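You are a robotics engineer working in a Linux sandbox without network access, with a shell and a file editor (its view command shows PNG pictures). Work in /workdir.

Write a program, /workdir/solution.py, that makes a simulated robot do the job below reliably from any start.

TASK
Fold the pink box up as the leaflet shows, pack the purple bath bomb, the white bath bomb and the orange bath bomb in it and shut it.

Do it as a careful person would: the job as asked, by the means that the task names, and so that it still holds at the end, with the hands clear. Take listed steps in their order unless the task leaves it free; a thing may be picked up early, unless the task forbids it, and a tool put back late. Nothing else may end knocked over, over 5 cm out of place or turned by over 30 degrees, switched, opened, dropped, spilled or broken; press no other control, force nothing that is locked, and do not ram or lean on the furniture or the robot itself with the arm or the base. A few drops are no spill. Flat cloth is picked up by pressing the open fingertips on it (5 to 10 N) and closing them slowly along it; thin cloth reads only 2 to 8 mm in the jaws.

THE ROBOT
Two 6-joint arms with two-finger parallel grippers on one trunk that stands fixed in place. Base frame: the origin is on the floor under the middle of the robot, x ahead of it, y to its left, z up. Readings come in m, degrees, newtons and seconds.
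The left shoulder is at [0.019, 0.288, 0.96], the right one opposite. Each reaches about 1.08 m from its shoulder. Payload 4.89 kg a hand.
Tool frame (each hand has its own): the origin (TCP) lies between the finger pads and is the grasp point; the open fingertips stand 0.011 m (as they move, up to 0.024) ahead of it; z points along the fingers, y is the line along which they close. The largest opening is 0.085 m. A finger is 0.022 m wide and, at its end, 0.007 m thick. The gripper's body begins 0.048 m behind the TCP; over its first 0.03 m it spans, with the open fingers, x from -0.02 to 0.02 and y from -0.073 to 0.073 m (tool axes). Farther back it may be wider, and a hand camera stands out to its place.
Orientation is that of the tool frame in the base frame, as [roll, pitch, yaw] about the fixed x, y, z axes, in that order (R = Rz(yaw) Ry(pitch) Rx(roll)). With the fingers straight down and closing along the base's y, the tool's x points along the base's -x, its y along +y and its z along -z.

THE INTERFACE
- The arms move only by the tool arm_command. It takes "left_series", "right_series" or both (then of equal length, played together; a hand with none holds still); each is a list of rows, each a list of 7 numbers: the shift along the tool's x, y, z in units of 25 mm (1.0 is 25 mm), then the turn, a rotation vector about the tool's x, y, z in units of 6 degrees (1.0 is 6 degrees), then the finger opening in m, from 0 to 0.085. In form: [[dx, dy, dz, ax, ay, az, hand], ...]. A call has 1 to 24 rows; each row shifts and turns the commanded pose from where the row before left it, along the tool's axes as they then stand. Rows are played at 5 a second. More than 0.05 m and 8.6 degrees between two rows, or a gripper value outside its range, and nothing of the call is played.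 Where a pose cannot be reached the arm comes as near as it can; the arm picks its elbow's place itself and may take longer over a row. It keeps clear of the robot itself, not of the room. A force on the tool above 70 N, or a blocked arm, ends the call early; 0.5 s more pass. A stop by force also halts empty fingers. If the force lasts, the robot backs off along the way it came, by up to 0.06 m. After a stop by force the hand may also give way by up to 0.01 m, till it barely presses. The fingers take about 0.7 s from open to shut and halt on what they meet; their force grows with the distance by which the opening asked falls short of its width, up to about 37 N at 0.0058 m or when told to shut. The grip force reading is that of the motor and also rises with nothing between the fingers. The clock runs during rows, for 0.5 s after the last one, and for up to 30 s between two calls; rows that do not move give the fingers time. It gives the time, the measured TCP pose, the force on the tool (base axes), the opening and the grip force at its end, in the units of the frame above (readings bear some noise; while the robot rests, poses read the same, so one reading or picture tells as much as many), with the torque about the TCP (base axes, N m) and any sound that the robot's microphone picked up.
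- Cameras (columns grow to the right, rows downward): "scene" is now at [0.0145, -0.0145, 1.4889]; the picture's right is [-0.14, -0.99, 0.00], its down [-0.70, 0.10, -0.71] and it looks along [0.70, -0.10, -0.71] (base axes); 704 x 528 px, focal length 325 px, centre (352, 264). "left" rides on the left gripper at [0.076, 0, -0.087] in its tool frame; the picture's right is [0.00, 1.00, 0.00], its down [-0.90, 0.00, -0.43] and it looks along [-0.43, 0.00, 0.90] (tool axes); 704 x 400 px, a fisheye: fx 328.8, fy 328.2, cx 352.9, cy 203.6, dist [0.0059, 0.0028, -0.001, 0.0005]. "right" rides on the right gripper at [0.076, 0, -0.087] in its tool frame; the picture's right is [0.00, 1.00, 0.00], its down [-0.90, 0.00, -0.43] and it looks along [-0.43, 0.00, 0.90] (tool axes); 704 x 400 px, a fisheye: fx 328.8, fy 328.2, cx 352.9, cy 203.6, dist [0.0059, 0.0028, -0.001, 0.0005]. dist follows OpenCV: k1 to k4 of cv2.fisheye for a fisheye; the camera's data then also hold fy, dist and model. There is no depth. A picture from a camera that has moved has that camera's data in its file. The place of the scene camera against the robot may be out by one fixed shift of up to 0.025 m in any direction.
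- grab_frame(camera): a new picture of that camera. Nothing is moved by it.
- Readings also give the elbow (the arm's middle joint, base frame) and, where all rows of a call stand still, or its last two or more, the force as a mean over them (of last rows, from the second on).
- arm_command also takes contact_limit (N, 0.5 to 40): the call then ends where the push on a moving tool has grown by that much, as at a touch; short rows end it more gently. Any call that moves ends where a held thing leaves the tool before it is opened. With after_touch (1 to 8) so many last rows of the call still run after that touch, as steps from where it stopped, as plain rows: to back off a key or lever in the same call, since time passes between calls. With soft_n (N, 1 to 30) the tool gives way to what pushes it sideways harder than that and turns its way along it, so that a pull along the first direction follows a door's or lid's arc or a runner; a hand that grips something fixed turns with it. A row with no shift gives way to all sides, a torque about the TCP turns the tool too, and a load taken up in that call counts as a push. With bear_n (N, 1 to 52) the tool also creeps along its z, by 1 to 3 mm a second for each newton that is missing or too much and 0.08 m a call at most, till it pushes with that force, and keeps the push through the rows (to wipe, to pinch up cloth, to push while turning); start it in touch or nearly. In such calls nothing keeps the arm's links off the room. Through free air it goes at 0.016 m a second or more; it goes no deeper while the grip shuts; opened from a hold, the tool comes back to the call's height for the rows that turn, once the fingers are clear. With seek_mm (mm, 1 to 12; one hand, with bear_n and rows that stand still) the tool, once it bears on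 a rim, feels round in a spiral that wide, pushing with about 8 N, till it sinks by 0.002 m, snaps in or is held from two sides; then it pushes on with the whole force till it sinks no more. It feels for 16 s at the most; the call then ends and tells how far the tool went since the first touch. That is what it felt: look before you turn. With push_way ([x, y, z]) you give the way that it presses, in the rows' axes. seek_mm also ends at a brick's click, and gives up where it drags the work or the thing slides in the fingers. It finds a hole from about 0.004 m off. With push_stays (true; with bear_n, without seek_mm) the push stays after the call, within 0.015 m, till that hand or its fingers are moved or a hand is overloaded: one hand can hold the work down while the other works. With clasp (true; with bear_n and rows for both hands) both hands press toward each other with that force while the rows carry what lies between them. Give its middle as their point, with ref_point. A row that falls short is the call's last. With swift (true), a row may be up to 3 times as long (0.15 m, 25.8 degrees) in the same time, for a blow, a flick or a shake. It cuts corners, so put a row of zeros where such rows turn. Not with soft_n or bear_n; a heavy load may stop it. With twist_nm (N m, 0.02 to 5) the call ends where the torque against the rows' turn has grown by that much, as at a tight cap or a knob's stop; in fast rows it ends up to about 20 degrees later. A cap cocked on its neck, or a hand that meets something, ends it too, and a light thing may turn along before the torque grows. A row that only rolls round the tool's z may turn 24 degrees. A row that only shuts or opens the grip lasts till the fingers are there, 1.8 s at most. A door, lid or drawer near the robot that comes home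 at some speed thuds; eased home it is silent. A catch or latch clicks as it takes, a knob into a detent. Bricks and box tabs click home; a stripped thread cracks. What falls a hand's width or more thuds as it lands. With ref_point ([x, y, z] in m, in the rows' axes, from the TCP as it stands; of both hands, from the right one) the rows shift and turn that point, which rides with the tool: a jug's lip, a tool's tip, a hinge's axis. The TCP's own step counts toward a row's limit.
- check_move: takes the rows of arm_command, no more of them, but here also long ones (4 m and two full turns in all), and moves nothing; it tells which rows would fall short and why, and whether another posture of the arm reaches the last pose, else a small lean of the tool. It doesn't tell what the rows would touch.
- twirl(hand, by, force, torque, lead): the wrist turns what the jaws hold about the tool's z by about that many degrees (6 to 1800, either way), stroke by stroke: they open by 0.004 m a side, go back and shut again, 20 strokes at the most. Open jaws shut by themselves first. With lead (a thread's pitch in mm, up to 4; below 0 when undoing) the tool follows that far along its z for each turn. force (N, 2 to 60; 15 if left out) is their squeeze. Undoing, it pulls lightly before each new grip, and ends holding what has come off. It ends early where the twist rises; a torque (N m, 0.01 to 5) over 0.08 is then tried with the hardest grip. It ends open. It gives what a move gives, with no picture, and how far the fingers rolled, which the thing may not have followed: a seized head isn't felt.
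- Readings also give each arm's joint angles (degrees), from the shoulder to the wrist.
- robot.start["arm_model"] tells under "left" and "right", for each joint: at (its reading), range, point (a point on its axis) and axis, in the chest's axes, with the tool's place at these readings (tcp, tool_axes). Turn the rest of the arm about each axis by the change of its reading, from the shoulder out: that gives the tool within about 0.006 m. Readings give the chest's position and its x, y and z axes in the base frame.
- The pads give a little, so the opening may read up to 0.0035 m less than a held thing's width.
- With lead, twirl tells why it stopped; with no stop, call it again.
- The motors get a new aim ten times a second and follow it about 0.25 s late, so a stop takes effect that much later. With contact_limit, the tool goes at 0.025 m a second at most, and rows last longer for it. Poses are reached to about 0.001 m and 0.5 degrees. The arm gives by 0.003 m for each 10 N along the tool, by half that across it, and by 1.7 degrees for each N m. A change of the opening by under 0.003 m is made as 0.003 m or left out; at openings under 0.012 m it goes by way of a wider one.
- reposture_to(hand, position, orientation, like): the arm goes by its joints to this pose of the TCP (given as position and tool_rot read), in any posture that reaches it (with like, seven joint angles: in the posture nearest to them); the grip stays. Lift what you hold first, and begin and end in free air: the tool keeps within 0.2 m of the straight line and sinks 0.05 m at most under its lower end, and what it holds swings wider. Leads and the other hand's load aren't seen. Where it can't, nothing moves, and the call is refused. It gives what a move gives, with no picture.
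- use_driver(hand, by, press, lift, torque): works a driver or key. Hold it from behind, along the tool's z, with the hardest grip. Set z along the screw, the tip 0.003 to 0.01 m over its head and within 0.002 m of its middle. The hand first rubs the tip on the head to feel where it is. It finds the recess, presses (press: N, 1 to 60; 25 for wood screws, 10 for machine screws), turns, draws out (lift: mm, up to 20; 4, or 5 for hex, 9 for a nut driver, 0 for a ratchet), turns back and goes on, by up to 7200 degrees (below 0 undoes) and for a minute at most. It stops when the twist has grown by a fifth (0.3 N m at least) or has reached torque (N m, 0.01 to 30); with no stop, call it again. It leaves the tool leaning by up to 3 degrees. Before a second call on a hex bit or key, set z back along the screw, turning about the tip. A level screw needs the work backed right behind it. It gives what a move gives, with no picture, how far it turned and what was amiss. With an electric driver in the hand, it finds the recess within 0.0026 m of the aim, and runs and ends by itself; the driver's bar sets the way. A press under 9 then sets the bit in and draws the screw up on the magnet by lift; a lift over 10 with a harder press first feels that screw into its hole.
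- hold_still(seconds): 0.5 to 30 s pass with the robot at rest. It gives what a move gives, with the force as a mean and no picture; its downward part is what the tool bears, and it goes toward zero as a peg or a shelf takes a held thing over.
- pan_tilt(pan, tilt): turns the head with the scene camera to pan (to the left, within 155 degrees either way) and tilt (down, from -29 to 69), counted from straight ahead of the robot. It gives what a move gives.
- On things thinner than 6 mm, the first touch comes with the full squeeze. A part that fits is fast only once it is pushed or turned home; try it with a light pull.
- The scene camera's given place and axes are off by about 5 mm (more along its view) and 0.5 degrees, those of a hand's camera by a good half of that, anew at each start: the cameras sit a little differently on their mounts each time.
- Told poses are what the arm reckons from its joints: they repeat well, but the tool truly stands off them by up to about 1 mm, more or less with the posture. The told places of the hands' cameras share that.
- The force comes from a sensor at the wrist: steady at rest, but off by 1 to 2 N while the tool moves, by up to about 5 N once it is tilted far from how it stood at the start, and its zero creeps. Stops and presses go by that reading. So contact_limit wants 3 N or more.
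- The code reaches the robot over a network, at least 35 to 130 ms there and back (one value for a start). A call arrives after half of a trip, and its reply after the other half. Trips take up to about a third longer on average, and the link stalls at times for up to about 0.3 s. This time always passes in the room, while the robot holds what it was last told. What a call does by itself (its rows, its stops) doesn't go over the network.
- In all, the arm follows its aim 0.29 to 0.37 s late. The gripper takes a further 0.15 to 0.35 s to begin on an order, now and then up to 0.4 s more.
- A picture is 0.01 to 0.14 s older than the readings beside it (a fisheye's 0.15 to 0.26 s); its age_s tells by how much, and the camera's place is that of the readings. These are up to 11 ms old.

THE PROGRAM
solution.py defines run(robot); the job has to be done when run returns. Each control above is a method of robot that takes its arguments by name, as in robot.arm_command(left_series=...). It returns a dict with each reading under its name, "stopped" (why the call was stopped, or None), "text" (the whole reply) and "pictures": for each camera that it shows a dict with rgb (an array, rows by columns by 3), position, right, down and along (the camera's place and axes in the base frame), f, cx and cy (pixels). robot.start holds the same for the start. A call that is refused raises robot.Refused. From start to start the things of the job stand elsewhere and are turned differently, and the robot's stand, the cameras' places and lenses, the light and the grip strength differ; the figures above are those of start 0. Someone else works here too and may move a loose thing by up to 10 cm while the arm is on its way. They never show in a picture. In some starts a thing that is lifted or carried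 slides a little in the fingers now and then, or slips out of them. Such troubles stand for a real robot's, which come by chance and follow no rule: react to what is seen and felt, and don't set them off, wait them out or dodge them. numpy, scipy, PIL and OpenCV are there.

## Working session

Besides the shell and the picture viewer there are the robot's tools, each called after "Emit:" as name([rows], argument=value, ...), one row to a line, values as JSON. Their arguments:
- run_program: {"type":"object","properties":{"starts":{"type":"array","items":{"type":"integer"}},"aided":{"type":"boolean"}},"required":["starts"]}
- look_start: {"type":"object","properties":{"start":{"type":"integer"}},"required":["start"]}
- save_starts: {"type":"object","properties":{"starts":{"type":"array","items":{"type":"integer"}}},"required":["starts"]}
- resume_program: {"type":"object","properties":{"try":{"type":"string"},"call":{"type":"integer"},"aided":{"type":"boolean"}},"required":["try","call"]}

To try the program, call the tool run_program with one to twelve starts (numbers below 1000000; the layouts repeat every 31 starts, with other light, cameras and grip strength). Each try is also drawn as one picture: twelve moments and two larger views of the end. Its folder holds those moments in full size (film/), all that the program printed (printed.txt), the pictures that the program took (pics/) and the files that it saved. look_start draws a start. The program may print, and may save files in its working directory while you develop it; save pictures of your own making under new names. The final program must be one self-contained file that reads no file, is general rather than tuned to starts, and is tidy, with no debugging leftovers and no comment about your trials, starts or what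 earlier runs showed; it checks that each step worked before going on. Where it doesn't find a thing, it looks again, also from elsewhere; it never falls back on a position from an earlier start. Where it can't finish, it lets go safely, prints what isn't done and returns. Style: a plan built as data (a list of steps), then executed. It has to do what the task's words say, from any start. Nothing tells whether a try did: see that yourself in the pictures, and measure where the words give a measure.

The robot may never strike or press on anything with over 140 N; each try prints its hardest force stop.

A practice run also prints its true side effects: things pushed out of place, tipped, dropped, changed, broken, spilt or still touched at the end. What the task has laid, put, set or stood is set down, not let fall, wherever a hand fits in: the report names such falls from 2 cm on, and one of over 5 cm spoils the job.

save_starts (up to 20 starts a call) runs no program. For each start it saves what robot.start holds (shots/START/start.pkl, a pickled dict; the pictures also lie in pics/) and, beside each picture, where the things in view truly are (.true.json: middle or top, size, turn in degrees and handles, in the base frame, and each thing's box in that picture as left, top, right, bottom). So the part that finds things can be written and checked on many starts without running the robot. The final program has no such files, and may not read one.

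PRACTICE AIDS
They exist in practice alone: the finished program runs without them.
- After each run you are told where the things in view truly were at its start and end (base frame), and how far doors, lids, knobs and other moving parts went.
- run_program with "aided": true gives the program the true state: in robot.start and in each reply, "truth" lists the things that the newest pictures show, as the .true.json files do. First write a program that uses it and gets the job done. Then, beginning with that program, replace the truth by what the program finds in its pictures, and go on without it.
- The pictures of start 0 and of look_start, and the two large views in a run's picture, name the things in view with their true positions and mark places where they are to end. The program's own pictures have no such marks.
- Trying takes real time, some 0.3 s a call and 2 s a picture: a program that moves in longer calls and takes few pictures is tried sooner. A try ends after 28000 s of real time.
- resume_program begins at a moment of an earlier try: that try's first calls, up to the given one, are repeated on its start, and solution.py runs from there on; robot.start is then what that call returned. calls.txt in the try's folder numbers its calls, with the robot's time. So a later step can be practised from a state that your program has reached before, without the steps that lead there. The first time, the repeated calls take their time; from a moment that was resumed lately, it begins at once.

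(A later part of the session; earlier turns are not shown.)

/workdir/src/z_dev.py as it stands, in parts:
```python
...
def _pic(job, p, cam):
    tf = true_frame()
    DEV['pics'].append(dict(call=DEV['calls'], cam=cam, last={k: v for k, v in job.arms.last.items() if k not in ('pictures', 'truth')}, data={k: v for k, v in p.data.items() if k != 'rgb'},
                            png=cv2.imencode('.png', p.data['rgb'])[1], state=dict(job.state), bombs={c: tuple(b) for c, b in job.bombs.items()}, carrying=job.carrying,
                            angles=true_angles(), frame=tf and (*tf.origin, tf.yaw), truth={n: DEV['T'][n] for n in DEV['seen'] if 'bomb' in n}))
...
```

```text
truly, at the start (base frame, m): pink box middle [0.824, 0.124, 0.741], turned 10.0 degrees; purple bath bomb middle [0.713, -0.235, 0.75], turned -102.0 degrees; pink box inside top [0.824, 0.126, 0.743], turned 10.0 degrees; white bath bomb middle [0.735, -0.116, 0.751], turned 175.0 degrees; orange bath bomb middle [0.811, -0.169, 0.75], turned 175.0 degrees; pink box left back ear middle [0.699, 0.215, 0.741], turned to 0.0 degrees (shut 90.0, open 0.0); pink box left lid wing middle [0.689, 0.325, 0.741], turned to 0.0 degrees (shut 90.0, open 0.0); pink box left side middle [0.719, 0.105, 0.741], turned to -0.0 degrees (shut 90.0, open 0.0); pink box back wall middle [0.804, 0.234, 0.741], turned to -0.0 degrees (shut 90.0, open 0.0); pink box lid middle [0.785, 0.34, 0.741], turned to 0.0 degrees (shut 90.0, open 0.0); pink box left front ear middle [0.739, -0.006, 0.741], turned to -0.0 degrees (shut 90.0, open 0.0); pink box lid flap middle [0.766, 0.44, 0.741], turned to 0.0 degrees (shut 90.0, open 0.0); pink box front wall middle [0.844, 0.013, 0.741], turned to -0.0 degrees (shut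 90.0, open 0.0); pink box right lid wing middle [0.879, 0.36, 0.741], turned to 0.0 degrees (shut 90.0, open 0.0); pink box right back ear middle [0.909, 0.253, 0.741], turned to 0.0 degrees (shut 90.0, open 0.0); pink box inner wall middle [0.854, -0.043, 0.741], turned to -0.0 degrees (shut 90.0, open 0.0)
truly, at the end (base frame, m): pink box middle [0.682, 0.149, 0.741], turned 3.0 degrees; purple bath bomb middle [0.733, 0.13, 0.753], turned -119.0 degrees; pink box inside top [0.682, 0.151, 0.743], turned 3.0 degrees; white bath bomb middle [0.703, -0.205, 0.751], turned 169.0 degrees; orange bath bomb middle [0.811, -0.169, 0.75], turned 175.0 degrees; pink box left lid wing middle [0.58, 0.366, 0.756], turned to 46.7 degrees (shut 90.0, open 0.0); pink box left back ear middle [0.625, 0.23, 0.767], turned to 89.1 degrees (shut 90.0, open 0.0); pink box lid flap middle [0.666, 0.446, 0.762], turned to 99.3 degrees (shut 90.0, open 0.0); pink box lid middle [0.671, 0.368, 0.742], turned to -0.0 degrees (shut 90.0, open 0.0); pink box right lid wing middle [0.747, 0.375, 0.761], turned to 91.9 degrees (shut 90.0, open 0.0); pink box back wall middle [0.676, 0.261, 0.742], turned to 0.0 degrees (shut 90.0, open 0.0); pink box right back ear middle [0.731, 0.236, 0.767], turned to 87.4 degrees (shut 90.0, open 0.0); pink box left side middle [0.601, 0.144, 0.767], turned to 90.1 degrees (shut 90.0, open 0.0)
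truly, parts that move: pink box left back ear turns from 90 (shut) to 0 (open) degrees: 0 at the start, -33.4 to 154.1 on the way, 89.1 at the end; pink box left lid wing turns from 90 (shut) to 0 (open) degrees: 0 at the start, 0 to 95.2 on the way, 46.7 at the end; pink box left side turns from 90 (shut) to 0 (open) degrees: -0 at the start, -0 to 148.1 on the way, 90.1 at the end; pink box back wall turns from 90 (shut) to 0 (open) degrees: -0 at the start, -0.2 to 0.4 on the way, 0 at the end; pink box lid turns from 90 (shut) to 0 (open) degrees: 0 at the start, -0.5 to 0.2 on the way, -0 at the end; pink box left front ear turns from 90 (shut) to 0 (open) degrees: -0 at the start, -33.5 to 157.5 on the way, 89.6 at the end; pink box lid flap turns from 90 (shut) to 0 (open) degrees: 0 at the start, 0 to 165.9 on the way, 99.3 at the end; pink box front wall turns from 90 (shut) to 0 (open) degrees: -0 at the start, -0.6 to 90.6 on the way, 89.5 at the end
Stopped: the box does not stay in its place. Not done: pack the white bath bomb, pack the orange bath bomb, make sure that all three lie in the box, prise up the lid, shut the lid.
Traceback (most recent call last):
  File "solution.py", line 1889, in run
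    pickle.dump(dict(pics=DEV['pics'], saves=DEV.get('saves'), model=spy.start.get('arm_model')), open('dev.pkl', 'wb'))
    ~~~~~~~~~~~^^^^^^^^^^^^^^^^^^^^^^^^^^^^^^^^^^^^^^^^^^^^^^^^^^^^^^^^^^^^^^^^^^^^^^^^^^^^^^^^^^^^^^^^^^^^^^^^^^^^^^^^^
_pickle.PicklingError: Can't pickle <class '<run_path>.Grip'>: import of module '<run_path>' failed

start 60: the program crashed; ended at 740 s after 310 calls; force stops 0; side effects: none; picture: runs/062_start60/film.png
truly, at the start (base frame, m): pink box middle [0.735, 0.131, 0.741], turned 9.0 degrees; purple bath bomb middle [0.912, -0.14, 0.75], turned -11.0 degrees; pink box inside top [0.735, 0.133, 0.743], turned 9.0 degrees; white bath bomb middle [0.836, -0.152, 0.751], turned 87.0 degrees; orange bath bomb middle [0.933, 0.022, 0.75], turned -145.0 degrees; pink box left back ear middle [0.612, 0.225, 0.741], turned to 0.0 degrees (shut 90.0, open 0.0); pink box left lid wing middle [0.605, 0.336, 0.741], turned to 0.0 degrees (shut 90.0, open 0.0); pink box left side middle [0.629, 0.115, 0.741], turned to -0.0 degrees (shut 90.0, open 0.0); pink box lid middle [0.701, 0.348, 0.741], turned to 0.0 degrees (shut 90.0, open 0.0); pink box back wall middle [0.718, 0.242, 0.741], turned to -0.0 degrees (shut 90.0, open 0.0); pink box inner wall middle [0.761, -0.036, 0.741], turned to -0.0 degrees (shut 90.0, open 0.0); pink box left front ear middle [0.647, 0.003, 0.741], turned to -0.0 degrees (shut 90.0, open 0.0); pink box wall top middle [0.757, -0.008, 0.741], turned to -0.0 degrees (shut 90.0, open 0.0); pink box lid flap middle [0.685, 0.449, 0.741], turned to 0.0 degrees (shut 90.0, open 0.0); pink box front wall middle [0.752, 0.02, 0.741], turned to -0.0 degrees (shut 90.0, open 0.0); pink box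 right lid wing middle [0.796, 0.366, 0.741], turned to 0.0 degrees (shut 90.0, open 0.0)
truly, at the end (base frame, m): pink box inside top [0.69, 0.154, 0.743], turned 0.0 degrees; pink box left back ear middle [0.636, 0.235, 0.767], turned to 89.8 degrees (shut 90.0, open 0.0); pink box back wall middle [0.689, 0.239, 0.767], turned to 90.2 degrees (shut 90.0, open 0.0); pink box lid middle [0.69, 0.157, 0.789], turned to 92.3 degrees (shut 90.0, open 0.0); pink box left lid wing middle [0.612, 0.154, 0.769], turned to 87.9 degrees (shut 90.0, open 0.0); pink box left side middle [0.608, 0.152, 0.767], turned to 89.5 degrees (shut 90.0, open 0.0)
truly, parts that move: pink box left back ear turns from 90 (shut) to 0 (open) degrees: 0 at the start, -37.9 to 153.6 on the way, 89.8 at the end; pink box left lid wing turns from 90 (shut) to 0 (open) degrees: 0 at the start, 0 to 102.6 on the way, 87.9 at the end; pink box left side turns from 90 (shut) to 0 (open) degrees: -0 at the start, -0 to 149.1 on the way, 89.5 at the end; pink box lid turns from 90 (shut) to 0 (open) degrees: 0 at the start, -0.4 to 92.3 on the way, 92.3 at the end; pink box back wall turns from 90 (shut) to 0 (open) degrees: -0 at the start, -0.2 to 90.5 on the way, 90.2 at the end; pink box inner wall turns from 90 (shut) to 0 (open) degrees: -0 at the start, -0 to 135.1 on the way, 95.1 at the end; pink box left front ear turns from 90 (shut) to 0 (open) degrees: -0 at the start, -38 to 156.7 on the way, 89.6 at the end; pink box wall top turns from 90 (shut) to 0 (open) degrees: -0 at the start, -0.4 to 86.1 on the way, 84 at the end
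The box is folded, packed and shut.
Traceback (most recent call last):
  File "solution.py", line 1889, in run
    pickle.dump(dict(pics=DEV['pics'], saves=DEV.get('saves'), model=spy.start.get('arm_model')), open('dev.pkl', 'wb'))
    ~~~~~~~~~~~^^^^^^^^^^^^^^^^^^^^^^^^^^^^^^^^^^^^^^^^^^^^^^^^^^^^^^^^^^^^^^^^^^^^^^^^^^^^^^^^^^^^^^^^^^^^^^^^^^^^^^^^^
_pickle.PicklingError: Can't pickle <class '<run_path>.Grip'>: import of module '<run_path>' failed

start 61: the program ran to its end; ended at 551 s after 248 calls; force stops 0; side effects: none; picture: runs/062_start61/film.png
truly, at the start (base frame, m): pink box middle [0.859, 0.238, 0.741], turned -4.0 degrees; purple bath bomb middle [0.833, -0.02, 0.75], turned -159.0 degrees; pink box inside top [0.859, 0.24, 0.743], turned -4.0 degrees; white bath bomb middle [0.739, -0.046, 0.751], turned -175.0 degrees; orange bath bomb middle [1.032, -0.178, 0.75], turned -84.0 degrees; pink box left back ear middle [0.76, 0.357, 0.741], turned to 0.0 degrees (shut 90.0, open 0.0); pink box left side middle [0.752, 0.246, 0.741], turned to -0.0 degrees (shut 90.0, open 0.0); pink box left lid wing middle [0.778, 0.467, 0.741], turned to 0.0 degrees (shut 90.0, open 0.0); pink box left front ear middle [0.744, 0.133, 0.741], turned to -0.0 degrees (shut 90.0, open 0.0); pink box back wall middle [0.867, 0.35, 0.741], turned to -0.0 degrees (shut 90.0, open 0.0); pink box lid middle [0.875, 0.457, 0.741], turned to 0.0 degrees (shut 90.0, open 0.0); pink box front wall middle [0.851, 0.126, 0.741], turned to -0.0 degrees (shut 90.0, open 0.0); pink box wall top middle [0.849, 0.097, 0.741], turned to -0.0 degrees (shut 90.0, open 0.0)
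truly, at the end (base frame, m): pink box middle [0.735, 0.086, 0.742], turned -2.0 degrees; purple bath bomb middle [0.846, -0.112, 0.75], turned -163.0 degrees; pink box inside top [0.735, 0.087, 0.743], turned -2.0 degrees; white bath bomb middle [0.72, -0.103, 0.751], turned -178.0 degrees; orange bath bomb middle [1.032, -0.178, 0.75], turned -84.0 degrees; pink box left lid wing middle [0.645, 0.311, 0.745], turned to 9.2 degrees (shut 90.0, open 0.0); pink box left back ear middle [0.685, 0.171, 0.767], turned to 88.3 degrees (shut 90.0, open 0.0); pink box lid middle [0.741, 0.305, 0.741], turned to 0.0 degrees (shut 90.0, open 0.0); pink box lid flap middle [0.744, 0.407, 0.742], turned to 0.7 degrees (shut 90.0, open 0.0); pink box back wall middle [0.738, 0.198, 0.742], turned to -0.0 degrees (shut 90.0, open 0.0); pink box left side middle [0.654, 0.088, 0.767], turned to 90.1 degrees (shut 90.0, open 0.0); pink box right back ear middle [0.791, 0.168, 0.767], turned to 88.9 degrees (shut 90.0, open 0.0); pink box right lid wing middle [0.838, 0.305, 0.742], turned to 0.4 degrees (shut 90.0, open 0.0)
truly, parts that move: pink box left back ear turns from 90 (shut) to 0 (open) degrees: 0 at the start, -39.6 to 153.3 on the way, 88.3 at the end; pink box left side turns from 90 (shut) to 0 (open) degrees: -0 at the start, -0 to 149.5 on the way, 90.1 at the end; pink box left lid wing turns from 90 (shut) to 0 (open) degrees: 0 at the start, 0 to 9.7 on the way, 9.2 at the end; pink box left front ear turns from 90 (shut) to 0 (open) degrees: -0 at the start, -39.6 to 157.8 on the way, 89.6 at the end; pink box back wall turns from 90 (shut) to 0 (open) degrees: -0 at the start, -3 to 0.4 on the way, -0 at the end; pink box lid turns from 90 (shut) to 0 (open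) degrees: 0 at the start, -0.5 to 0.3 on the way, 0 at the end; pink box front wall turns from 90 (shut) to 0 (open) degrees: -0 at the start, -0.5 to 90.6 on the way, 89.5 at the end; pink box wall top turns from 90 (shut) to 0 (open) degrees: -0 at the start, -0.3 to 82.3 on the way, 81 at the end
Stopped: the finger does not find the edge of the card. Not done: crease the near wing, fold up the far wing, fold up the flap, pack the purple bath bomb, pack the white bath bomb, pack the orange bath bomb, make sure that all three lie in the box, prise up the lid, shut the lid.

start 69: the program crashed; ended at 659 s after 277 calls; force stops 0; side effects: none; picture: runs/062_start69/film.png
truly, at the start (base frame, m): pink box middle [0.77, 0.081, 0.741], turned 17.0 degrees; purple bath bomb middle [0.727, -0.254, 0.75], turned 58.0 degrees; pink box inside top [0.77, 0.083, 0.743], turned 17.0 degrees; white bath bomb middle [0.859, -0.249, 0.751], turned -96.0 degrees; orange bath bomb middle [0.924, -0.17, 0.75], turned -6.0 degrees; pink box left lid wing middle [0.614, 0.267, 0.741], turned to 0.0 degrees (shut 90.0, open 0.0); pink box left back ear middle [0.636, 0.157, 0.741], turned to 0.0 degrees (shut 90.0, open 0.0); pink box left side middle [0.667, 0.05, 0.741], turned to -0.0 degrees (shut 90.0, open 0.0); pink box lid middle [0.707, 0.291, 0.741], turned to 0.0 degrees (shut 90.0, open 0.0); pink box back wall middle [0.738, 0.189, 0.741], turned to -0.0 degrees (shut 90.0, open 0.0); pink box left front ear middle [0.7, -0.057, 0.741], turned to -0.0 degrees (shut 90.0, open 0.0); pink box lid flap middle [0.678, 0.389, 0.741], turned to 0.0 degrees (shut 90.0, open 0.0); pink box inner wall middle [0.818, -0.082, 0.741], turned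 to -0.0 degrees (shut 90.0, open 0.0); pink box wall top middle [0.81, -0.054, 0.741], turned to -0.0 degrees (shut 90.0, open 0.0); pink box right lid wing middle [0.799, 0.322, 0.741], turned to 0.0 degrees (shut 90.0, open 0.0); pink box front wall middle [0.802, -0.027, 0.741], turned to -0.0 degrees (shut 90.0, open 0.0)
truly, at the end (base frame, m): pink box inside top [0.687, 0.08, 0.743], turned 4.0 degrees; pink box left back ear middle [0.629, 0.158, 0.767], turned to 89.7 degrees (shut 90.0, open 0.0); pink box back wall middle [0.682, 0.165, 0.767], turned to 90.2 degrees (shut 90.0, open 0.0); pink box lid middle [0.687, 0.083, 0.789], turned to 92.4 degrees (shut 90.0, open 0.0); pink box left lid wing middle [0.609, 0.076, 0.769], turned to 87.9 degrees (shut 90.0, open 0.0); pink box left side middle [0.605, 0.073, 0.767], turned to 89.5 degrees (shut 90.0, open 0.0)
truly, parts that move: pink box left lid wing turns from 90 (shut) to 0 (open) degrees: 0 at the start, 0 to 102.1 on the way, 87.9 at the end; pink box left back ear turns from 90 (shut) to 0 (open) degrees: 0 at the start, -39.1 to 150.8 on the way, 89.7 at the end; pink box left side turns from 90 (shut) to 0 (open) degrees: -0 at the start, -0 to 149.4 on the way, 89.5 at the end; pink box lid turns from 90 (shut) to 0 (open) degrees: 0 at the start, -0.5 to 92.4 on the way, 92.4 at the end; pink box back wall turns from 90 (shut) to 0 (open) degrees: -0 at the start, -2.4 to 90.5 on the way, 90.2 at the end; pink box left front ear turns from 90 (shut) to 0 (open) degrees: -0 at the start, -39.2 to 156.5 on the way, 89.6 at the end; pink box lid flap turns from 90 (shut) to 0 (open) degrees: 0 at the start, 0 to 166 on the way, 99.2 at the end; pink box inner wall turns from 90 (shut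) to 0 (open) degrees: -0 at the start, -0.1 to 136 on the way, 97.5 at the end
The box is folded, packed and shut.
Traceback (most recent call last):
  File "solution.py", line 1889, in run
    pickle.dump(dict(pics=DEV['pics'], saves=DEV.get('saves'), model=spy.start.get('arm_model')), open('dev.pkl', 'wb'))
    ~~~~~~~~~~~^^^^^^^^^^^^^^^^^^^^^^^^^^^^^^^^^^^^^^^^^^^^^^^^^^^^^^^^^^^^^^^^^^^^^^^^^^^^^^^^^^^^^^^^^^^^^^^^^^^^^^^^^
_pickle.PicklingError: Can't pickle <class '<run_path>.Grip'>: import of module '<run_path>' failed

start 81: the program crashed; ended at 702 s after 294 calls; force stops 0; side effects: none; picture: runs/062_start81/film.png
truly, at the start (base frame, m): pink box middle [0.783, 0.106, 0.741], turned -33.0 degrees; purple bath bomb middle [0.814, -0.211, 0.75], turned -100.0 degrees; pink box inside top [0.784, 0.107, 0.743], turned -33.0 degrees; white bath bomb middle [0.953, -0.046, 0.751], turned -176.0 degrees; orange bath bomb middle [0.964, 0.025, 0.75], turned 163.0 degrees; pink box left front ear middle [0.632, 0.071, 0.741], turned to -0.0 degrees (shut 90.0, open 0.0); pink box left side middle [0.694, 0.165, 0.741], turned to -0.0 degrees (shut 90.0, open 0.0); pink box left back ear middle [0.755, 0.258, 0.741], turned to 0.0 degrees (shut 90.0, open 0.0); pink box front wall middle [0.721, 0.012, 0.741], turned to -0.0 degrees (shut 90.0, open 0.0); pink box wall top middle [0.705, -0.012, 0.741], turned to -0.0 degrees (shut 90.0, open 0.0); pink box inner wall middle [0.69, -0.036, 0.741], turned to -0.0 degrees (shut 90.0, open 0.0); pink box back wall middle [0.845, 0.199, 0.741], turned to -0.0 degrees (shut 90.0, open 0.0); pink box left lid wing middle [0.825, 0.345, 0.741], turned to 0.0 degrees (shut 90.0, open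 0.0)
truly, at the end (base frame, m): pink box inside top [0.742, 0.095, 0.743], turned -2.0 degrees; pink box left back ear middle [0.692, 0.178, 0.767], turned to 89.9 degrees (shut 90.0, open 0.0); pink box back wall middle [0.745, 0.179, 0.767], turned to 90.4 degrees (shut 90.0, open 0.0)
truly, parts that move: pink box left front ear turns from 90 (shut) to 0 (open) degrees: -0 at the start, -36.9 to 155.5 on the way, 89.6 at the end; pink box left side turns from 90 (shut) to 0 (open) degrees: -0 at the start, -0 to 148.8 on the way, 89.5 at the end; pink box left back ear turns from 90 (shut) to 0 (open) degrees: 0 at the start, -36.8 to 152 on the way, 89.9 at the end; pink box front wall turns from 90 (shut) to 0 (open) degrees: -0 at the start, -0.9 to 90.5 on the way, 89.5 at the end; pink box wall top turns from 90 (shut) to 0 (open) degrees: -0 at the start, -0.3 to 81.9 on the way, 80.2 at the end; pink box inner wall turns from 90 (shut) to 0 (open) degrees: -0 at the start, -0 to 134.6 on the way, 98.9 at the end; pink box back wall turns from 90 (shut) to 0 (open) degrees: -0 at the start, -0.2 to 90.4 on the way, 90.4 at the end; pink box left lid wing turns from 90 (shut) to 0 (open) degrees: 0 at the start, 0 to 100.4 on the way, 87.9 at the end
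The box is folded, packed and shut.
Traceback (most recent call last):
  File "solution.py", line 1889, in run
    pickle.dump(dict(pics=DEV['pics'], saves=DEV.get('saves'), model=spy.start.get('arm_model')), open('dev.pkl', 'wb'))
    ~~~~~~~~~~~^^^^^^^^^^^^^^^^^^^^^^^^^^^^^^^^^^^^^^^^^^^^^^^^^^^^^^^^^^^^^^^^^^^^^^^^^^^^^^^^^^^^^^^^^^^^^^^^^^^^^^^^^
_pickle.PicklingError: Can't pickle <class '<run_path>.Grip'>: import of module '<run_path>' failed

start 62: the program crashed; ended at 665 s after 262 calls; force stops 0; side effects: none; picture: runs/062_start62/film.png
truly, at the start (base frame, m): pink box middle [0.73, 0.008, 0.741], turned -15.0 degrees; purple bath bomb middle [0.673, -0.277, 0.75], turned 125.0 degrees; pink box inside top [0.73, 0.01, 0.743], turned -15.0 degrees; white bath bomb middle [0.818, -0.364, 0.751], turned 29.0 degrees; orange bath bomb middle [0.861, -0.237, 0.75], turned 94.0 degrees; pink box left back ear middle [0.655, 0.144, 0.741], turned to 0.0 degrees (shut 90.0, open 0.0); pink box left lid wing middle [0.694, 0.248, 0.741], turned to 0.0 degrees (shut 90.0, open 0.0); pink box left side middle [0.626, 0.036, 0.741], turned to -0.0 degrees (shut 90.0, open 0.0); pink box back wall middle [0.759, 0.116, 0.741], turned to -0.0 degrees (shut 90.0, open 0.0); pink box lid middle [0.787, 0.22, 0.741], turned to 0.0 degrees (shut 90.0, open 0.0); pink box left front ear middle [0.597, -0.073, 0.741], turned to -0.0 degrees (shut 90.0, open 0.0); pink box lid flap middle [0.813, 0.319, 0.741], turned to 0.0 degrees (shut 90.0, open 0.0); pink box right back ear middle [0.862, 0.088, 0.741], turned to 0.0 degrees (shut 90.0, open 0.0); pink box right lid wing middle [0.881, 0.198, 0.741], turned to 0.0 degrees (shut 90.0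, open 0.0); pink box front wall middle [0.701, -0.101, 0.741], turned to -0.0 degrees (shut 90.0, open 0.0); pink box inner wall middle [0.686, -0.156, 0.741], turned to -0.0 degrees (shut 90.0, open 0.0)
truly, at the end (base frame, m): pink box inside top [0.717, 0.017, 0.743], turned -1.0 degrees; pink box left back ear middle [0.666, 0.1, 0.767], turned to 89.9 degrees (shut 90.0, open 0.0)
truly, parts that move: pink box left back ear turns from 90 (shut) to 0 (open) degrees: 0 at the start, -41.6 to 153.5 on the way, 89.9 at the end; pink box left lid wing turns from 90 (shut) to 0 (open) degrees: 0 at the start, 0 to 101.2 on the way, 87.9 at the end; pink box left side turns from 90 (shut) to 0 (open) degrees: -0 at the start, -0 to 150 on the way, 89.5 at the end; pink box back wall turns from 90 (shut) to 0 (open) degrees: -0 at the start, -0.3 to 90.5 on the way, 90.5 at the end; pink box lid turns from 90 (shut) to 0 (open) degrees: 0 at the start, -0.4 to 92.1 on the way, 92.1 at the end; pink box left front ear turns from 90 (shut) to 0 (open) degrees: -0 at the start, -41.6 to 157.2 on the way, 89.6 at the end; pink box lid flap turns from 90 (shut) to 0 (open) degrees: 0 at the start, 0 to 165.5 on the way, 98.9 at the end; pink box right back ear turns from 90 (shut) to 0 (open) degrees: 0 at the start, -27.5 to 153 on the way, 87.9 at the end
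The box is folded, packed and shut.
Traceback (most recent call last):
  File "solution.py", line 1889, in run
    pickle.dump(dict(pics=DEV['pics'], saves=DEV.get('saves'), model=spy.start.get('arm_model')), open('dev.pkl', 'wb'))
    ~~~~~~~~~~~^^^^^^^^^^^^^^^^^^^^^^^^^^^^^^^^^^^^^^^^^^^^^^^^^^^^^^^^^^^^^^^^^^^^^^^^^^^^^^^^^^^^^^^^^^^^^^^^^^^^^^^^^
_pickle.PicklingError: Can't pickle <class '<run_path>.Grip'>: import of module '<run_path>' failed
```

```bash
cd /workdir; ./sm 62 | grep -v "see left BAD" | grep -v "slide to" | cut -c1-170
```

```text
#### 062_start53 The box is folded, packed and shut.
Traceback (most recent call last):
#### 062_start54 The box is folded, packed and shut.
Traceback (most recent call last):
#### 062_start55 The box is folded, packed and shut.
Traceback (most recent call last):
#### 062_start56 The box is folded, packed and shut.
Traceback (most recent call last):
#### 062_start57 The box is folded, packed and shut.
Traceback (most recent call last):
#### 062_start58 Stopped: the box does not stay in its place. Not done: pack the white bath bomb, pack the orange bath bomb, ma
   13 (call 216)  * see right BAD mis0.082 @(0.726,0.118,0.7394,0.0) err[0.8 1.6 -0.6]0.21 ns:89 fs:90 nw:46 fw:91 flap:101 nbe:89 nfe:89 fbe:88 ffe:89 FW:89 wt:82/83 
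   13 (call 216)  * see right BAD mis0.081 @(0.726,0.118,0.7394,0.0) err[0.8 1.6 -0.6]0.21 ns:89 fs:90 nw:46 fw:91 flap:101 nbe:89 nfe:89 fbe:88 ffe:89 FW:89 wt:82/83 
   13 (call 216)  * see right BAD mis0.071 @(0.726,0.118,0.7394,-0.0) err[0.5 1.6 -0.6]0.20 ns:90 fs:90 nw:46 fw:91 flap:101 nbe:89 nfe:89 fbe:88 ffe:89 FW:89 wt:82/83
   13 (call 216)  * see right BAD mis0.059 @(0.726,0.118,0.7394,-0.0) err[0.5 1.6 -0.6]0.20 ns:90 fs:90 nw:46 fw:91 flap:101 nbe:89 nfe:89 fbe:88 ffe:89 FW:89 wt:82/83
   13 (call 216)  * see right BAD mis0.069 @(0.727,0.118,0.7394,0.2) err[1.4 1.7 -0.6]0.42 ns:89 fs:90 nw:46 fw:91 flap:101 nbe:89 nfe:89 fbe:88 ffe:89 FW:89 wt:82/83 
   13 (call 216)  * see right BAD mis0.056 @(0.727,0.118,0.7394,0.2) err[1.4 1.7 -0.6]0.42 ns:89 fs:90 nw:46 fw:91 flap:101 nbe:89 nfe:89 fbe:88 ffe:89 FW:89 wt:82/83 
   13 (call 216) !! Trouble the box does not stay in its place
   13 (call 244)  * see right BAD mis0.068 @(0.725,0.117,0.7394,0.0) err[-0.4 0.6 -0.6]0.22 ns:90 fs:90 nw:46 fw:91/93 flap:101 nbe:89 nfe:89 fbe:89 ffe:89 FW:90 wt:82
   13 (call 244)  * see right BAD mis0.063 @(0.725,0.117,0.7394,0.0) err[-0.4 0.6 -0.6]0.22 ns:90 fs:90 nw:46 fw:91/93 flap:101 nbe:89 nfe:89 fbe:89 ffe:89 FW:90 wt:82
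   13 (call 244)  * see right BAD mis0.071 @(0.726,0.118,0.7394,0.0) err[0.3 1.5 -0.6]0.25 ns:90 fs:90 nw:46 fw:91/93 flap:101 nbe:89 nfe:89 fbe:89 ffe:89 FW:89 wt:82/
   13 (call 244)  * see right BAD mis0.072 @(0.726,0.118,0.7394,0.0) err[0.3 1.5 -0.6]0.25 ns:90 fs:90 nw:46 fw:91/93 flap:101 nbe:89 nfe:89 fbe:89 ffe:89 FW:89 wt:82/
   13 (call 244)  * see right BAD mis0.060 @(0.726,0.118,0.7394,0.1) err[1.0 1.8 -0.6]0.35 ns:90 fs:90 nw:46 fw:91/93 flap:101 nbe:89 nfe:89 fbe:89 ffe:89 FW:89 wt:82/
   13 (call 244)  * see right BAD mis0.060 @(0.726,0.118,0.7394,0.1) err[1.0 1.8 -0.6]0.35 ns:90 fs:90 nw:46 fw:91/93 flap:101 nbe:89 nfe:89 fbe:89 ffe:89 FW:89 wt:82/
   13 (call 244) !! Trouble the box does not stay in its place
   13 (call 273)  * see right BAD mis0.073 @(0.725,0.116,0.7394,-0.0) err[-0.2 0.0 -0.6]0.20 ns:90 fs:90 nw:46 fw:92 flap:101 nbe:89 nfe:89 fbe:89 ffe:89 FW:90 wt:82/8
   13 (call 273)  * see right BAD mis0.062 @(0.725,0.116,0.7394,-0.0) err[-0.2 0.0 -0.6]0.20 ns:90 fs:90 nw:46 fw:92 flap:101 nbe:89 nfe:89 fbe:89 ffe:89 FW:90 wt:82/8
   13 (call 273)  * see right BAD mis0.080 @(0.726,0.117,0.7394,0.1) err[0.9 1.3 -0.6]0.29 ns:89 fs:90 nw:46 fw:91/93 flap:101 nbe:89 nfe:89 fbe:88 ffe:89 FW:89 wt:82/
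   13 (call 273)  * see right BAD mis0.064 @(0.726,0.117,0.7394,0.1) err[0.9 1.3 -0.6]0.29 ns:89 fs:90 nw:46 fw:91/93 flap:101 nbe:89 nfe:89 fbe:88 ffe:89 FW:89 wt:82/
   13 (call 273)  * see right BAD mis0.073 @(0.726,0.118,0.7394,0.1) err[1.0 1.4 -0.6]0.28 ns:90 fs:90 nw:46 fw:91/93 flap:101 nbe:89 nfe:89 fbe:88 ffe:89 FW:89 wt:82/
   13 (call 273)  * see right BAD mis0.055 @(0.726,0.118,0.7394,0.1) err[1.0 1.4 -0.6]0.28 ns:90 fs:90 nw:46 fw:91/93 flap:101 nbe:89 nfe:89 fbe:88 ffe:89 FW:89 wt:82/
   13 (call 273) !! Trouble the box does not stay in its place
   13 (call 302)  * see right BAD mis0.068 @(0.725,0.117,0.7394,0.0) err[-0.3 0.3 -0.6]0.21 ns:90 fs:90 nw:46 fw:91/93 flap:101 nbe:89 nfe:89 fbe:89 ffe:89 FW:90 wt:81
   13 (call 302)  * see right BAD mis0.066 @(0.725,0.117,0.7394,0.0) err[-0.3 0.3 -0.6]0.21 ns:90 fs:90 nw:46 fw:91/93 flap:101 nbe:89 nfe:89 fbe:89 ffe:89 FW:90 wt:81
   13 (call 302)  * see right BAD mis0.061 @(0.726,0.118,0.7394,0.1) err[0.9 1.6 -0.6]0.26 ns:90 fs:90 nw:46 fw:91/93 flap:101 nbe:89 nfe:89 fbe:88 ffe:89 FW:89 wt:81/
   13 (call 302)  * see right BAD mis0.059 @(0.726,0.118,0.7394,0.1) err[0.9 1.6 -0.6]0.26 ns:90 fs:90 nw:46 fw:91/93 flap:101 nbe:89 nfe:89 fbe:88 ffe:89 FW:89 wt:81/
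   13 (call 302)  * see right BAD mis0.053 @(0.726,0.118,0.7394,0.1) err[1.1 1.7 -0.6]0.28 ns:90 fs:90 nw:46 fw:91/93 flap:101 nbe:89 nfe:89 fbe:88 ffe:89 FW:89 wt:81/
   13 (call 302)  * see right BAD mis0.052 @(0.726,0.118,0.7394,0.1) err[1.1 1.7 -0.6]0.28 ns:90 fs:90 nw:46 fw:91/93 flap:101 nbe:89 nfe:89 fbe:88 ffe:89 FW:89 wt:81/
   13 (call 302) !! Trouble the box does not stay in its place
   13 (call 331)  * see right BAD mis0.081 @(0.725,0.116,0.7394,-0.0) err[-0.3 0.3 -0.6]0.18 ns:90 fs:90 nw:46 fw:91/93 flap:101 nbe:89 nfe:89 fbe:89 ffe:89 FW:90 wt:8
   13 (call 331)  * see right BAD mis0.070 @(0.725,0.116,0.7394,-0.0) err[-0.3 0.3 -0.6]0.18 ns:90 fs:90 nw:46 fw:91/93 flap:101 nbe:89 nfe:89 fbe:89 ffe:89 FW:90 wt:8
   13 (call 331)  * see right BAD mis0.064 @(0.727,0.118,0.7394,0.2) err[1.4 1.8 -0.6]0.39 ns:89 fs:90 nw:46 fw:91/93 flap:101 nbe:89 nfe:89 fbe:89 ffe:89 FW:89 wt:81/
   13 (call 331)  * see right BAD mis0.053 @(0.727,0.118,0.7394,0.2) err[1.4 1.8 -0.6]0.39 ns:89 fs:90 nw:46 fw:91/93 flap:101 nbe:89 nfe:89 fbe:89 ffe:89 FW:89 wt:81/
   13 (call 331)  * see right BAD mis0.064 @(0.725,0.117,0.7394,-0.1) err[-0.1 1.3 -0.6]0.13 ns:90 fs:90 nw:46 fw:91/93 flap:101 nbe:89 nfe:89 fbe:88 ffe:89 FW:89 wt:8
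   13 (call 331)  * see right BAD mis0.065 @(0.725,0.117,0.7394,-0.1) err[-0.1 1.3 -0.6]0.13 ns:90 fs:90 nw:46 fw:91/93 flap:101 nbe:89 nfe:89 fbe:88 ffe:89 FW:89 wt:8
   13 (call 331) !! Trouble the box does not stay in its place
   864s == end real 1335s {'ns': 90.3, 'nw': 47.0, 'fw': 92.6, 'flap': 99.8, 'nbe': 88.5, 'fbe': 88.1, 'BW': 0.0, 'lid': -0.0}
#### 062_start59 Stopped: the box does not stay in its place. Not done: pack the white bath bomb, pack the orange bath bomb, ma
   10 (call 182) !! Retry the far wing slipped off the finger
   13 (call 241)  * see right BAD mis0.051 @(0.681,0.149,0.7398,3.0) err[-1.2 0.7 -0.2]-0.10 ns:90 fs:89 nw:46 fw:90 flap:100 nbe:90 nfe:89 fbe:88 ffe:89 FW:89 wt:82 i
   13 (call 241)  * see right BAD mis0.051 @(0.681,0.149,0.7398,3.0) err[-1.2 0.7 -0.2]-0.10 ns:90 fs:89 nw:46 fw:90 flap:100 nbe:90 nfe:89 fbe:88 ffe:89 FW:89 wt:82 i
   13 (call 241)  * see right BAD mis0.049 @(0.681,0.149,0.7398,3.0) err[-1.1 0.6 -0.2]-0.05 ns:90 fs:90 nw:46 fw:90 flap:100 nbe:90 nfe:89 fbe:88 ffe:89 FW:89 wt:82 i
   13 (call 241)  * see right BAD mis0.048 @(0.681,0.149,0.7398,3.0) err[-1.1 0.6 -0.2]-0.05 ns:90 fs:90 nw:46 fw:90 flap:100 nbe:90 nfe:89 fbe:88 ffe:89 FW:89 wt:82 i
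   13 (call 241)  * see right BAD mis0.048 @(0.681,0.149,0.7398,3.0) err[-1.0 0.9 -0.2]-0.05 ns:90 fs:90 nw:46 fw:90 flap:100 nbe:90 nfe:89 fbe:88 ffe:89 FW:89 wt:82 i
   13 (call 241)  * see right BAD mis0.047 @(0.681,0.149,0.7398,3.0) err[-1.0 0.9 -0.2]-0.05 ns:90 fs:90 nw:46 fw:90 flap:100 nbe:90 nfe:89 fbe:88 ffe:89 FW:89 wt:82 i
   13 (call 241) !! Trouble the box does not stay in its place
   13 (call 269)  * see right BAD mis0.062 @(0.682,0.149,0.7398,3.0) err[-0.5 -0.0 -0.2]-0.10 ns:89 fs:90 nw:46 fw:90/92 flap:100 nbe:90/89 nfe:89 fbe:89/87 ffe:89 FW:
   13 (call 269)  * see right BAD mis0.054 @(0.682,0.149,0.7398,3.0) err[-0.5 -0.0 -0.2]-0.10 ns:89 fs:90 nw:46 fw:90/92 flap:100 nbe:90/89 nfe:89 fbe:89/87 ffe:89 FW:
   13 (call 269)  * see right BAD mis0.051 @(0.682,0.149,0.7398,3.1) err[-0.8 0.6 -0.2]-0.02 ns:89 fs:90 nw:46 fw:90/92 flap:100 nbe:90 nfe:89 fbe:88 ffe:89 FW:89 wt:8
   13 (call 269)  * see right BAD mis0.052 @(0.682,0.149,0.7398,3.1) err[-0.8 0.6 -0.2]-0.02 ns:89 fs:90 nw:46 fw:90/92 flap:100 nbe:90 nfe:89 fbe:88 ffe:89 FW:89 wt:8
   13 (call 269)  * see right BAD mis0.052 @(0.681,0.149,0.7398,3.0) err[-1.0 0.7 -0.2]-0.07 ns:89 fs:90 nw:46 fw:90/92 flap:100 nbe:90/89 nfe:89 fbe:88 ffe:89 FW:89 w
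   13 (call 269)  * see right BAD mis0.048 @(0.681,0.149,0.7398,3.0) err[-1.0 0.7 -0.2]-0.07 ns:89 fs:90 nw:46 fw:90/92 flap:100 nbe:90/89 nfe:89 fbe:88 ffe:89 FW:89 w
   13 (call 269) !! Trouble the box does not stay in its place
   13 (call 298) !! Trouble the fingers missed the white bath bomb
   13 (call 309)  * see right BAD mis0.045 @(0.682,0.148,0.7398,2.9) err[-0.7 -0.1 -0.2]-0.14 ns:89 fs:89 nw:45 fw:90/92 flap:100 nbe:90/89 nfe:89 fbe:88 ffe:89 FW:89 
   13 (call 309)  * see right BAD mis0.046 @(0.682,0.148,0.7398,2.9) err[-0.7 -0.1 -0.2]-0.14 ns:89 fs:89 nw:45 fw:90/92 flap:100 nbe:90/89 nfe:89 fbe:88 ffe:89 FW:89 
   13 (call 309)  * see right BAD mis0.054 @(0.681,0.149,0.7398,3.0) err[-0.9 0.8 -0.2]-0.07 ns:89 fs:90 nw:46 fw:90/92 flap:100 nbe:90/89 nfe:89 fbe:88 ffe:89 FW:89 w
   13 (call 309)  * see right BAD mis0.045 @(0.681,0.149,0.7398,3.0) err[-0.9 0.8 -0.2]-0.07 ns:89 fs:90 nw:46 fw:90/92 flap:100 nbe:90/89 nfe:89 fbe:88 ffe:89 FW:89 w
   13 (call 309)  * see right BAD mis0.061 @(0.681,0.149,0.7398,3.0) err[-0.9 0.8 -0.2]-0.07 ns:89 fs:90 nw:46 fw:90/92 flap:100 nbe:90 nfe:89 fbe:88 ffe:89 FW:89 wt:8
   13 (call 309)  * see right BAD mis0.060 @(0.681,0.149,0.7398,3.0) err[-0.9 0.8 -0.2]-0.07 ns:89 fs:90 nw:46 fw:90/92 flap:100 nbe:90 nfe:89 fbe:88 ffe:89 FW:89 wt:8
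   13 (call 309) !! Trouble the box does not stay in its place
   13 (call 338)  * see right BAD mis0.049 @(0.682,0.149,0.7398,2.9) err[-0.6 0.2 -0.2]-0.13 ns:90 fs:90 nw:46 fw:90/92 flap:100 nbe:90/89 nfe:89 fbe:88 ffe:89 FW:89 w
   13 (call 338)  * see right BAD mis0.049 @(0.682,0.149,0.7398,2.9) err[-0.6 0.2 -0.2]-0.13 ns:90 fs:90 nw:46 fw:90/92 flap:100 nbe:90/89 nfe:89 fbe:88 ffe:89 FW:89 w
   13 (call 338)  * see right BAD mis0.060 @(0.681,0.149,0.7398,3.0) err[-1.0 0.7 -0.2]-0.11 ns:89 fs:90 nw:46 fw:90/92 flap:100 nbe:90 nfe:89 fbe:88 ffe:89 FW:89 wt:8
   13 (call 338)  * see right BAD mis0.058 @(0.681,0.149,0.7398,3.0) err[-1.0 0.7 -0.2]-0.11 ns:89 fs:90 nw:46 fw:90/92 flap:100 nbe:90 nfe:89 fbe:88 ffe:89 FW:89 wt:8
   13 (call 338)  * see right BAD mis0.057 @(0.681,0.149,0.7398,3.0) err[-1.0 0.8 -0.2]-0.11 ns:90 fs:90 nw:46 fw:90/92 flap:100 nbe:90 nfe:89 fbe:88 ffe:89 FW:89 wt:8
   13 (call 338)  * see right BAD mis0.051 @(0.681,0.149,0.7398,3.0) err[-1.0 0.8 -0.2]-0.11 ns:90 fs:90 nw:46 fw:90/92 flap:100 nbe:90 nfe:89 fbe:88 ffe:89 FW:89 wt:8
   13 (call 338) !! Trouble the box does not stay in its place
   864s == end real 1284s {'ns': 90.1, 'nw': 46.7, 'fw': 91.9, 'flap': 99.3, 'nbe': 89.1, 'fbe': 87.4, 'BW': 0.0, 'lid': -0.0}
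#### 062_start60 The box is folded, packed and shut.
Traceback (most recent call last):
#### 062_start61 Stopped: the finger does not find the edge of the card. Not done: crease the near wing, fold up the far wing, 
   9  (call 165)  * drag to [0.7398 0.0877 0.7397] -0.2
   9  (call 165) !! Retry the near wing slipped off the finger
   9  (call 190) !! Retry the finger does not find the edge of the card
   9  (call 204) !! Retry the finger does not find the edge of the card
   9  (call 218) !! Retry the finger does not find the edge of the card
   9  (call 232) !! Retry the finger does not find the edge of the card
   551s == end real 845s {'ns': 90.1, 'nw': 9.2, 'fw': 0.4, 'flap': 0.7, 'nbe': 88.3, 'fbe': 88.9, 'BW': -0.0, 'lid': 0.0}
#### 062_start62 The box is folded, packed and shut.
Traceback (most recent call last):
#### 062_start69 The box is folded, packed and shut.
Traceback (most recent call last):
#### 062_start81 The box is folded, packed and shut.
Traceback (most recent call last):
```

```bash
cd /workdir; sed -i 's/carrying=job.carrying,/carrying=bool(job.carrying),/' src/z_dev.py; ./lg 062_start58 216 232 | cut -c1-150; ls runs/062_start58/pics | sed -n '1,400p' | grep png | sed -n '30,42p' | tr '\n' ' '; ls runs/062_start59/pics | grep png | sed -n '36,48p' | tr '\n' ' '; ./lg 062_start61 178 204 | cut -c1-170
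```

```text
#### /workdir/runs/062_start58
== 13 pack the white bath bomb (call 216, real 871s)
  217 554s view<find r[86.8 -385.9 113.2] F[0.2 0.7 0.3] g0
 * bombs p[41 -4]e[4 -2] w[64 -391]e[-1 -0] o[160 -319]e[-1 2]
 * pick white az0 lean0 w48
  219 556s travel<pick r[63.3 -391.4 36.4] F[0.0 0.2 0.9] g60
  220 558s pick<pack r[63.0 -391.6 6.0] F[-0.8 -0.2 0.0] g60
  221 560s pick<pack r[63.0 -391.6 3.8] F[-0.1 -0.3 -0.2] g49
 * carry to [-3.0 51.0 2.8] az90
  222 564s carry<pack r[27.0 -149.8 41.9] F[-0.3 -0.3 -0.3] g49
  223 567s carry<pack r[-3.2 51.0 71.9] F[-0.3 -0.5 0.0] g49
 * see right BAD mis0.082 @(0.726,0.118,0.7394,0.0) err[0.8 1.6 -0.6]0.21 ns:89 fs:90 nw:46 fw:91 flap:101 nbe:89 nfe:89 fbe:88 ffe:89 FW:89 wt:82/83 
 * see right BAD mis0.081 @(0.726,0.118,0.7394,0.0) err[0.8 1.6 -0.6]0.21 ns:89 fs:90 nw:46 fw:91 flap:101 nbe:89 nfe:89 fbe:88 ffe:89 FW:89 wt:82/83 
  225 572s view<look r[-0.3 10.3 183.2] F[-0.2 0.5 0.0] g49
 * see right ok mis0.000 @(0.726,0.118,0.7394,-0.0) err[0.5 1.7 -0.6]0.17 ns:90 fs:90 nw:46 fw:91/93 flap:101 nbe:89 nfe:89 fbe:88 ffe:89 FW:89 wt:82/
 * carry to [-3.0 51.0 2.8] az90
  227 576s carry<pack r[-1.5 29.1 42.5] F[0.5 -0.5 -0.1] g49
  228 577s carry<pack r[-3.5 51.5 68.7] F[-0.6 -0.4 -0.1] g49
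 * see right BAD mis0.071 @(0.726,0.118,0.7394,-0.0) err[0.5 1.6 -0.6]0.20 ns:90 fs:90 nw:46 fw:91 flap:101 nbe:89 nfe:89 fbe:88 ffe:89 FW:89 wt:82/83
 * see right BAD mis0.059 @(0.726,0.118,0.7394,-0.0) err[0.5 1.6 -0.6]0.20 ns:90 fs:90 nw:46 fw:91 flap:101 nbe:89 nfe:89 fbe:88 ffe:89 FW:89 wt:82/83
  230 582s view<look r[-1.0 10.1 184.1] F[0.1 -0.2 -0.4] g49
 * see right ok mis0.000 @(0.727,0.118,0.7394,0.2) err[1.4 1.7 -0.6]0.39 ns:89 fs:90 nw:46 fw:91/93 flap:101 nbe:89 nfe:89 fbe:88 ffe:89 FW:89 wt:82/8
 * carry to [-3.0 51.0 2.8] az90
  232 586s carry<pack r[-2.2 27.4 42.4] F[0.1 -0.0 -0.1] g49 box[-1.4 -1.6]-0.4
241_left.png 245_right.png 252_right.png 257_right.png 259_right.png 266_right.png 268_right.png 271_right.png 273_right.png 276_right.png 279_right.png 285_scene.png 287_left.png 287_right.png 293_right.png 295_right.png 299_right.png 301_right.png 304_right.png 306_right.png 312_scene.png 314_left.png 317_right.png 323_right.png 325_right.png 328_right.png #### /workdir/runs/062_start61
  178 445s press<hold r[0.6 189.6 10.7] F[0.7 -0.8 -1.5] g0
  179 447s press<hold r[1.3 190.2 4.1] F[-7.4 -7.1 27.2] g0
  180 448s press<hold r[1.3 190.2 4.1] F[-0.7 -0.0 35.7] g0
  181 451s view<look l[10.9 219.4 181.3] F[0.1 -0.3 0.0] g0
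 * see left ok mis0.000 @(0.740,0.088,0.7397,-0.0) err[0.1 0.2 -0.3]-0.16 ns:89/90 fs:89 nbe:88 nfe:89 fbe:88/89 ffe:89 FW:91 wt:82/81 iw:97 cpu0.4
  183 455s travel<travel l[-131.8 224.5 33.0] F[-0.6 -1.2 0.9] g0
  184 457s lower<meet_edge l[-131.7 224.4 7.0] F[-0.5 -0.7 0.8] g0
  185 458s meet_edge<prise l[-131.8 224.2 2.3] F[-0.3 -0.9 0.6] g0
  186 459s meet_edge<prise l[-125.5 224.9 1.5] F[-15.0 0.2 1.6] g0
  187 463s prise<fold l[-95.0 224.9 32.8] F[-0.4 -0.8 0.4] g0 nw:7
  188 464s prise<fold l[-109.4 224.5 46.1] F[-0.1 -0.2 -0.3] g0
  189 467s view<look l[10.6 220.9 182.2] F[-0.8 -0.6 -0.5] g0
 * see left ok mis0.000 @(0.741,0.088,0.7397,-0.6) err[0.4 0.6 -0.3]-0.13 ns:89/90 fs:89 nw:16/7 nbe:88 nfe:89 fbe:88/89 ffe:89 FW:91 wt:82/81 iw:97 cpu0.6
!! Retry the near wing slipped off the finger
== 9 crease the near wing (call 190, real 713s)
  191 472s travel<travel l[-132.1 224.4 34.0] F[-0.5 -0.8 1.3] g0
  192 474s lower<meet_edge l[-132.1 224.6 6.9] F[-0.5 -0.5 1.0] g0
  193 475s meet_edge<prise l[-132.6 223.7 1.6] F[-0.3 -0.5 0.6] g0
  194 476s meet_edge<prise l[-128.8 225.4 0.9] F[-22.5 2.3 4.6] g0
  195 477s meet_edge<prise l[-131.8 224.6 4.7] F[0.1 -0.9 0.5] g0 nw:10
  196 478s meet_edge<prise l[-131.8 224.1 3.0] F[0.0 -1.1 1.1] g0
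  197 480s meet_edge<prise l[-128.4 224.3 2.1] F[-22.4 0.1 4.8] g0 box[-1.0 -1.7]-0.8
  198 481s meet_edge<prise l[-132.0 224.9 5.0] F[0.1 -0.4 0.6] g0 box[-1.0 -1.7]-0.8
  199 482s meet_edge<prise l[-132.0 224.7 4.1] F[0.2 -0.9 0.3] g0 box[-1.0 -1.7]-0.8
  200 484s meet_edge<prise l[-128.2 224.4 3.5] F[-20.0 -0.3 4.5] g0 box[-1.0 -1.7]-0.8
  201 485s meet_edge<prise l[-131.9 224.5 5.0] F[0.0 -0.4 0.7] g0 box[-1.0 -1.7]-0.8
  202 486s meet_edge<prise l[-131.9 224.7 4.9] F[-0.1 -0.5 0.6] g0 box[-1.0 -1.7]-0.8
  203 487s meet_edge<prise l[-127.5 224.7 4.8] F[-19.5 2.6 4.4] g0 box[-1.0 -1.7]-0.8
  204 488s meet_edge<prise l[-132.0 224.3 4.6] F[-0.3 -0.4 0.6] g0 box[-1.0 -1.7]-0.8
!! Retry the finger does not find the edge of the card
== 9 crease the near wing (call 204, real 742s)
```

```bash
cd /workdir; ls runs/062_start58/pics | grep png | grep -E "^2[12]" | tr '\n' ' '; ls runs/062_start59/pics | grep png | grep -E "^2[45]" | tr '\n' ' '; python3 - <<'E'
from PIL import Image
import glob
fs=[sorted(glob.glob('/workdir/runs/062_start58/pics/22[34]_right.png'))[-1], sorted(glob.glob('/workdir/runs/062_start59/pics/24[89]_right.png'))[-1]]
im=Image.new('RGB',(1408,400))
for i,f in enumerate(fs): im.paste(Image.open(f),(704*i,0))
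im.save('/workdir/v/o.png')
E
./lg 062_start59 298 308 | cut -c1-150;  ./lg 062_start59 290 298 | cut -c1-150
```

```text
212_left.png 227_left.png 255_left.png #### /workdir/runs/062_start59
== 13 pack the white bath bomb (call 298, real 1067s)
  299 722s travel<park l[-110.5 217.0 370.6] F[-0.2 -0.8 -0.6] g0
  300 725s view<find r[56.4 -258.0 112.0] F[-0.5 -1.4 0.4] g0
 * bombs p[44 -19]e[-6 2] w[35 -270]e[-2 -1] o[111 -324]e[-2 -1]
 * pick white az0 lean0 w48
  302 727s travel<pick r[35.9 -270.5 36.4] F[-0.1 -0.8 0.5] g59
  303 729s pick<pack r[34.7 -270.7 6.0] F[0.4 -0.0 0.7] g59
  304 732s pick<pack r[34.8 -269.7 1.1] F[-0.1 -0.5 0.8] g0
  305 734s pick<pack r[34.8 -269.7 6.1] F[0.2 -0.7 1.2] g59
!! Trouble the fingers missed the white bath bomb
 * recover
  306 737s travel<park r[-147.3 -502.9 370.0] F[-0.4 -0.6 0.0] g0
 * bombs p[44 -19]e[-6 2] w[4 -354]e[-0 1] o[110 -323]e[-3 0]
  308 740s view<look l[10.6 50.0 181.0] F[-0.5 -0.1 0.0] g0
 * see left ok mis0.000 @(0.682,0.148,0.7398,2.9) err[-0.7 -0.1 -0.2]-0.14 ns:89 fs:89 nw:45 fw:90/92 flap:100 nbe:90/89 nfe:89 fbe:88 ffe:89 FW:89 wt
#### /workdir/runs/062_start59
  291 705s carry<set_down r[34.8 -270.1 73.0] F[0.2 -0.5 -0.5] g48
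  292 709s touch_down<set_down l[-110.8 216.5 370.5] F[-0.4 -0.4 -0.4] g0 r[35.2 -269.8 5.0] F[-0.1 -0.2 0.6] g48  TOUCH2r
  293 711s set_down<withdraw r[35.1 -269.9 6.8] F[-0.3 -0.2 0.2] g57
  294 712s set_down<withdraw r[35.2 -270.0 36.4] F[-0.3 -0.5 -0.5] g57
  295 716s travel<park r[-148.2 -502.0 370.8] F[0.7 -0.5 0.2] g0
 * bombs p[44 -19]e[-6 3] w[36 -270]e[0 0] o[110 -324]e[-3 0]
  297 719s view<look l[10.9 50.2 180.8] F[-0.6 -0.3 -0.2] g0
 * see left ok mis0.000 @(0.682,0.149,0.7398,2.9) err[-0.8 0.1 -0.2]-0.16 ns:90 fs:89 nw:45 fw:90/92 flap:100 nbe:90/89 nfe:89 fbe:88 ffe:89 FW:90 wt:
 * bombs p[44 -19]e[-6 2] w[35 -267]e[-2 2] o[110 -323]e[-3 0]
== 13 pack the white bath bomb (call 298, real 1067s)Traceback (most recent call last):
  File "<stdin>", line 3, in <module>
IndexError: list index out of range
```

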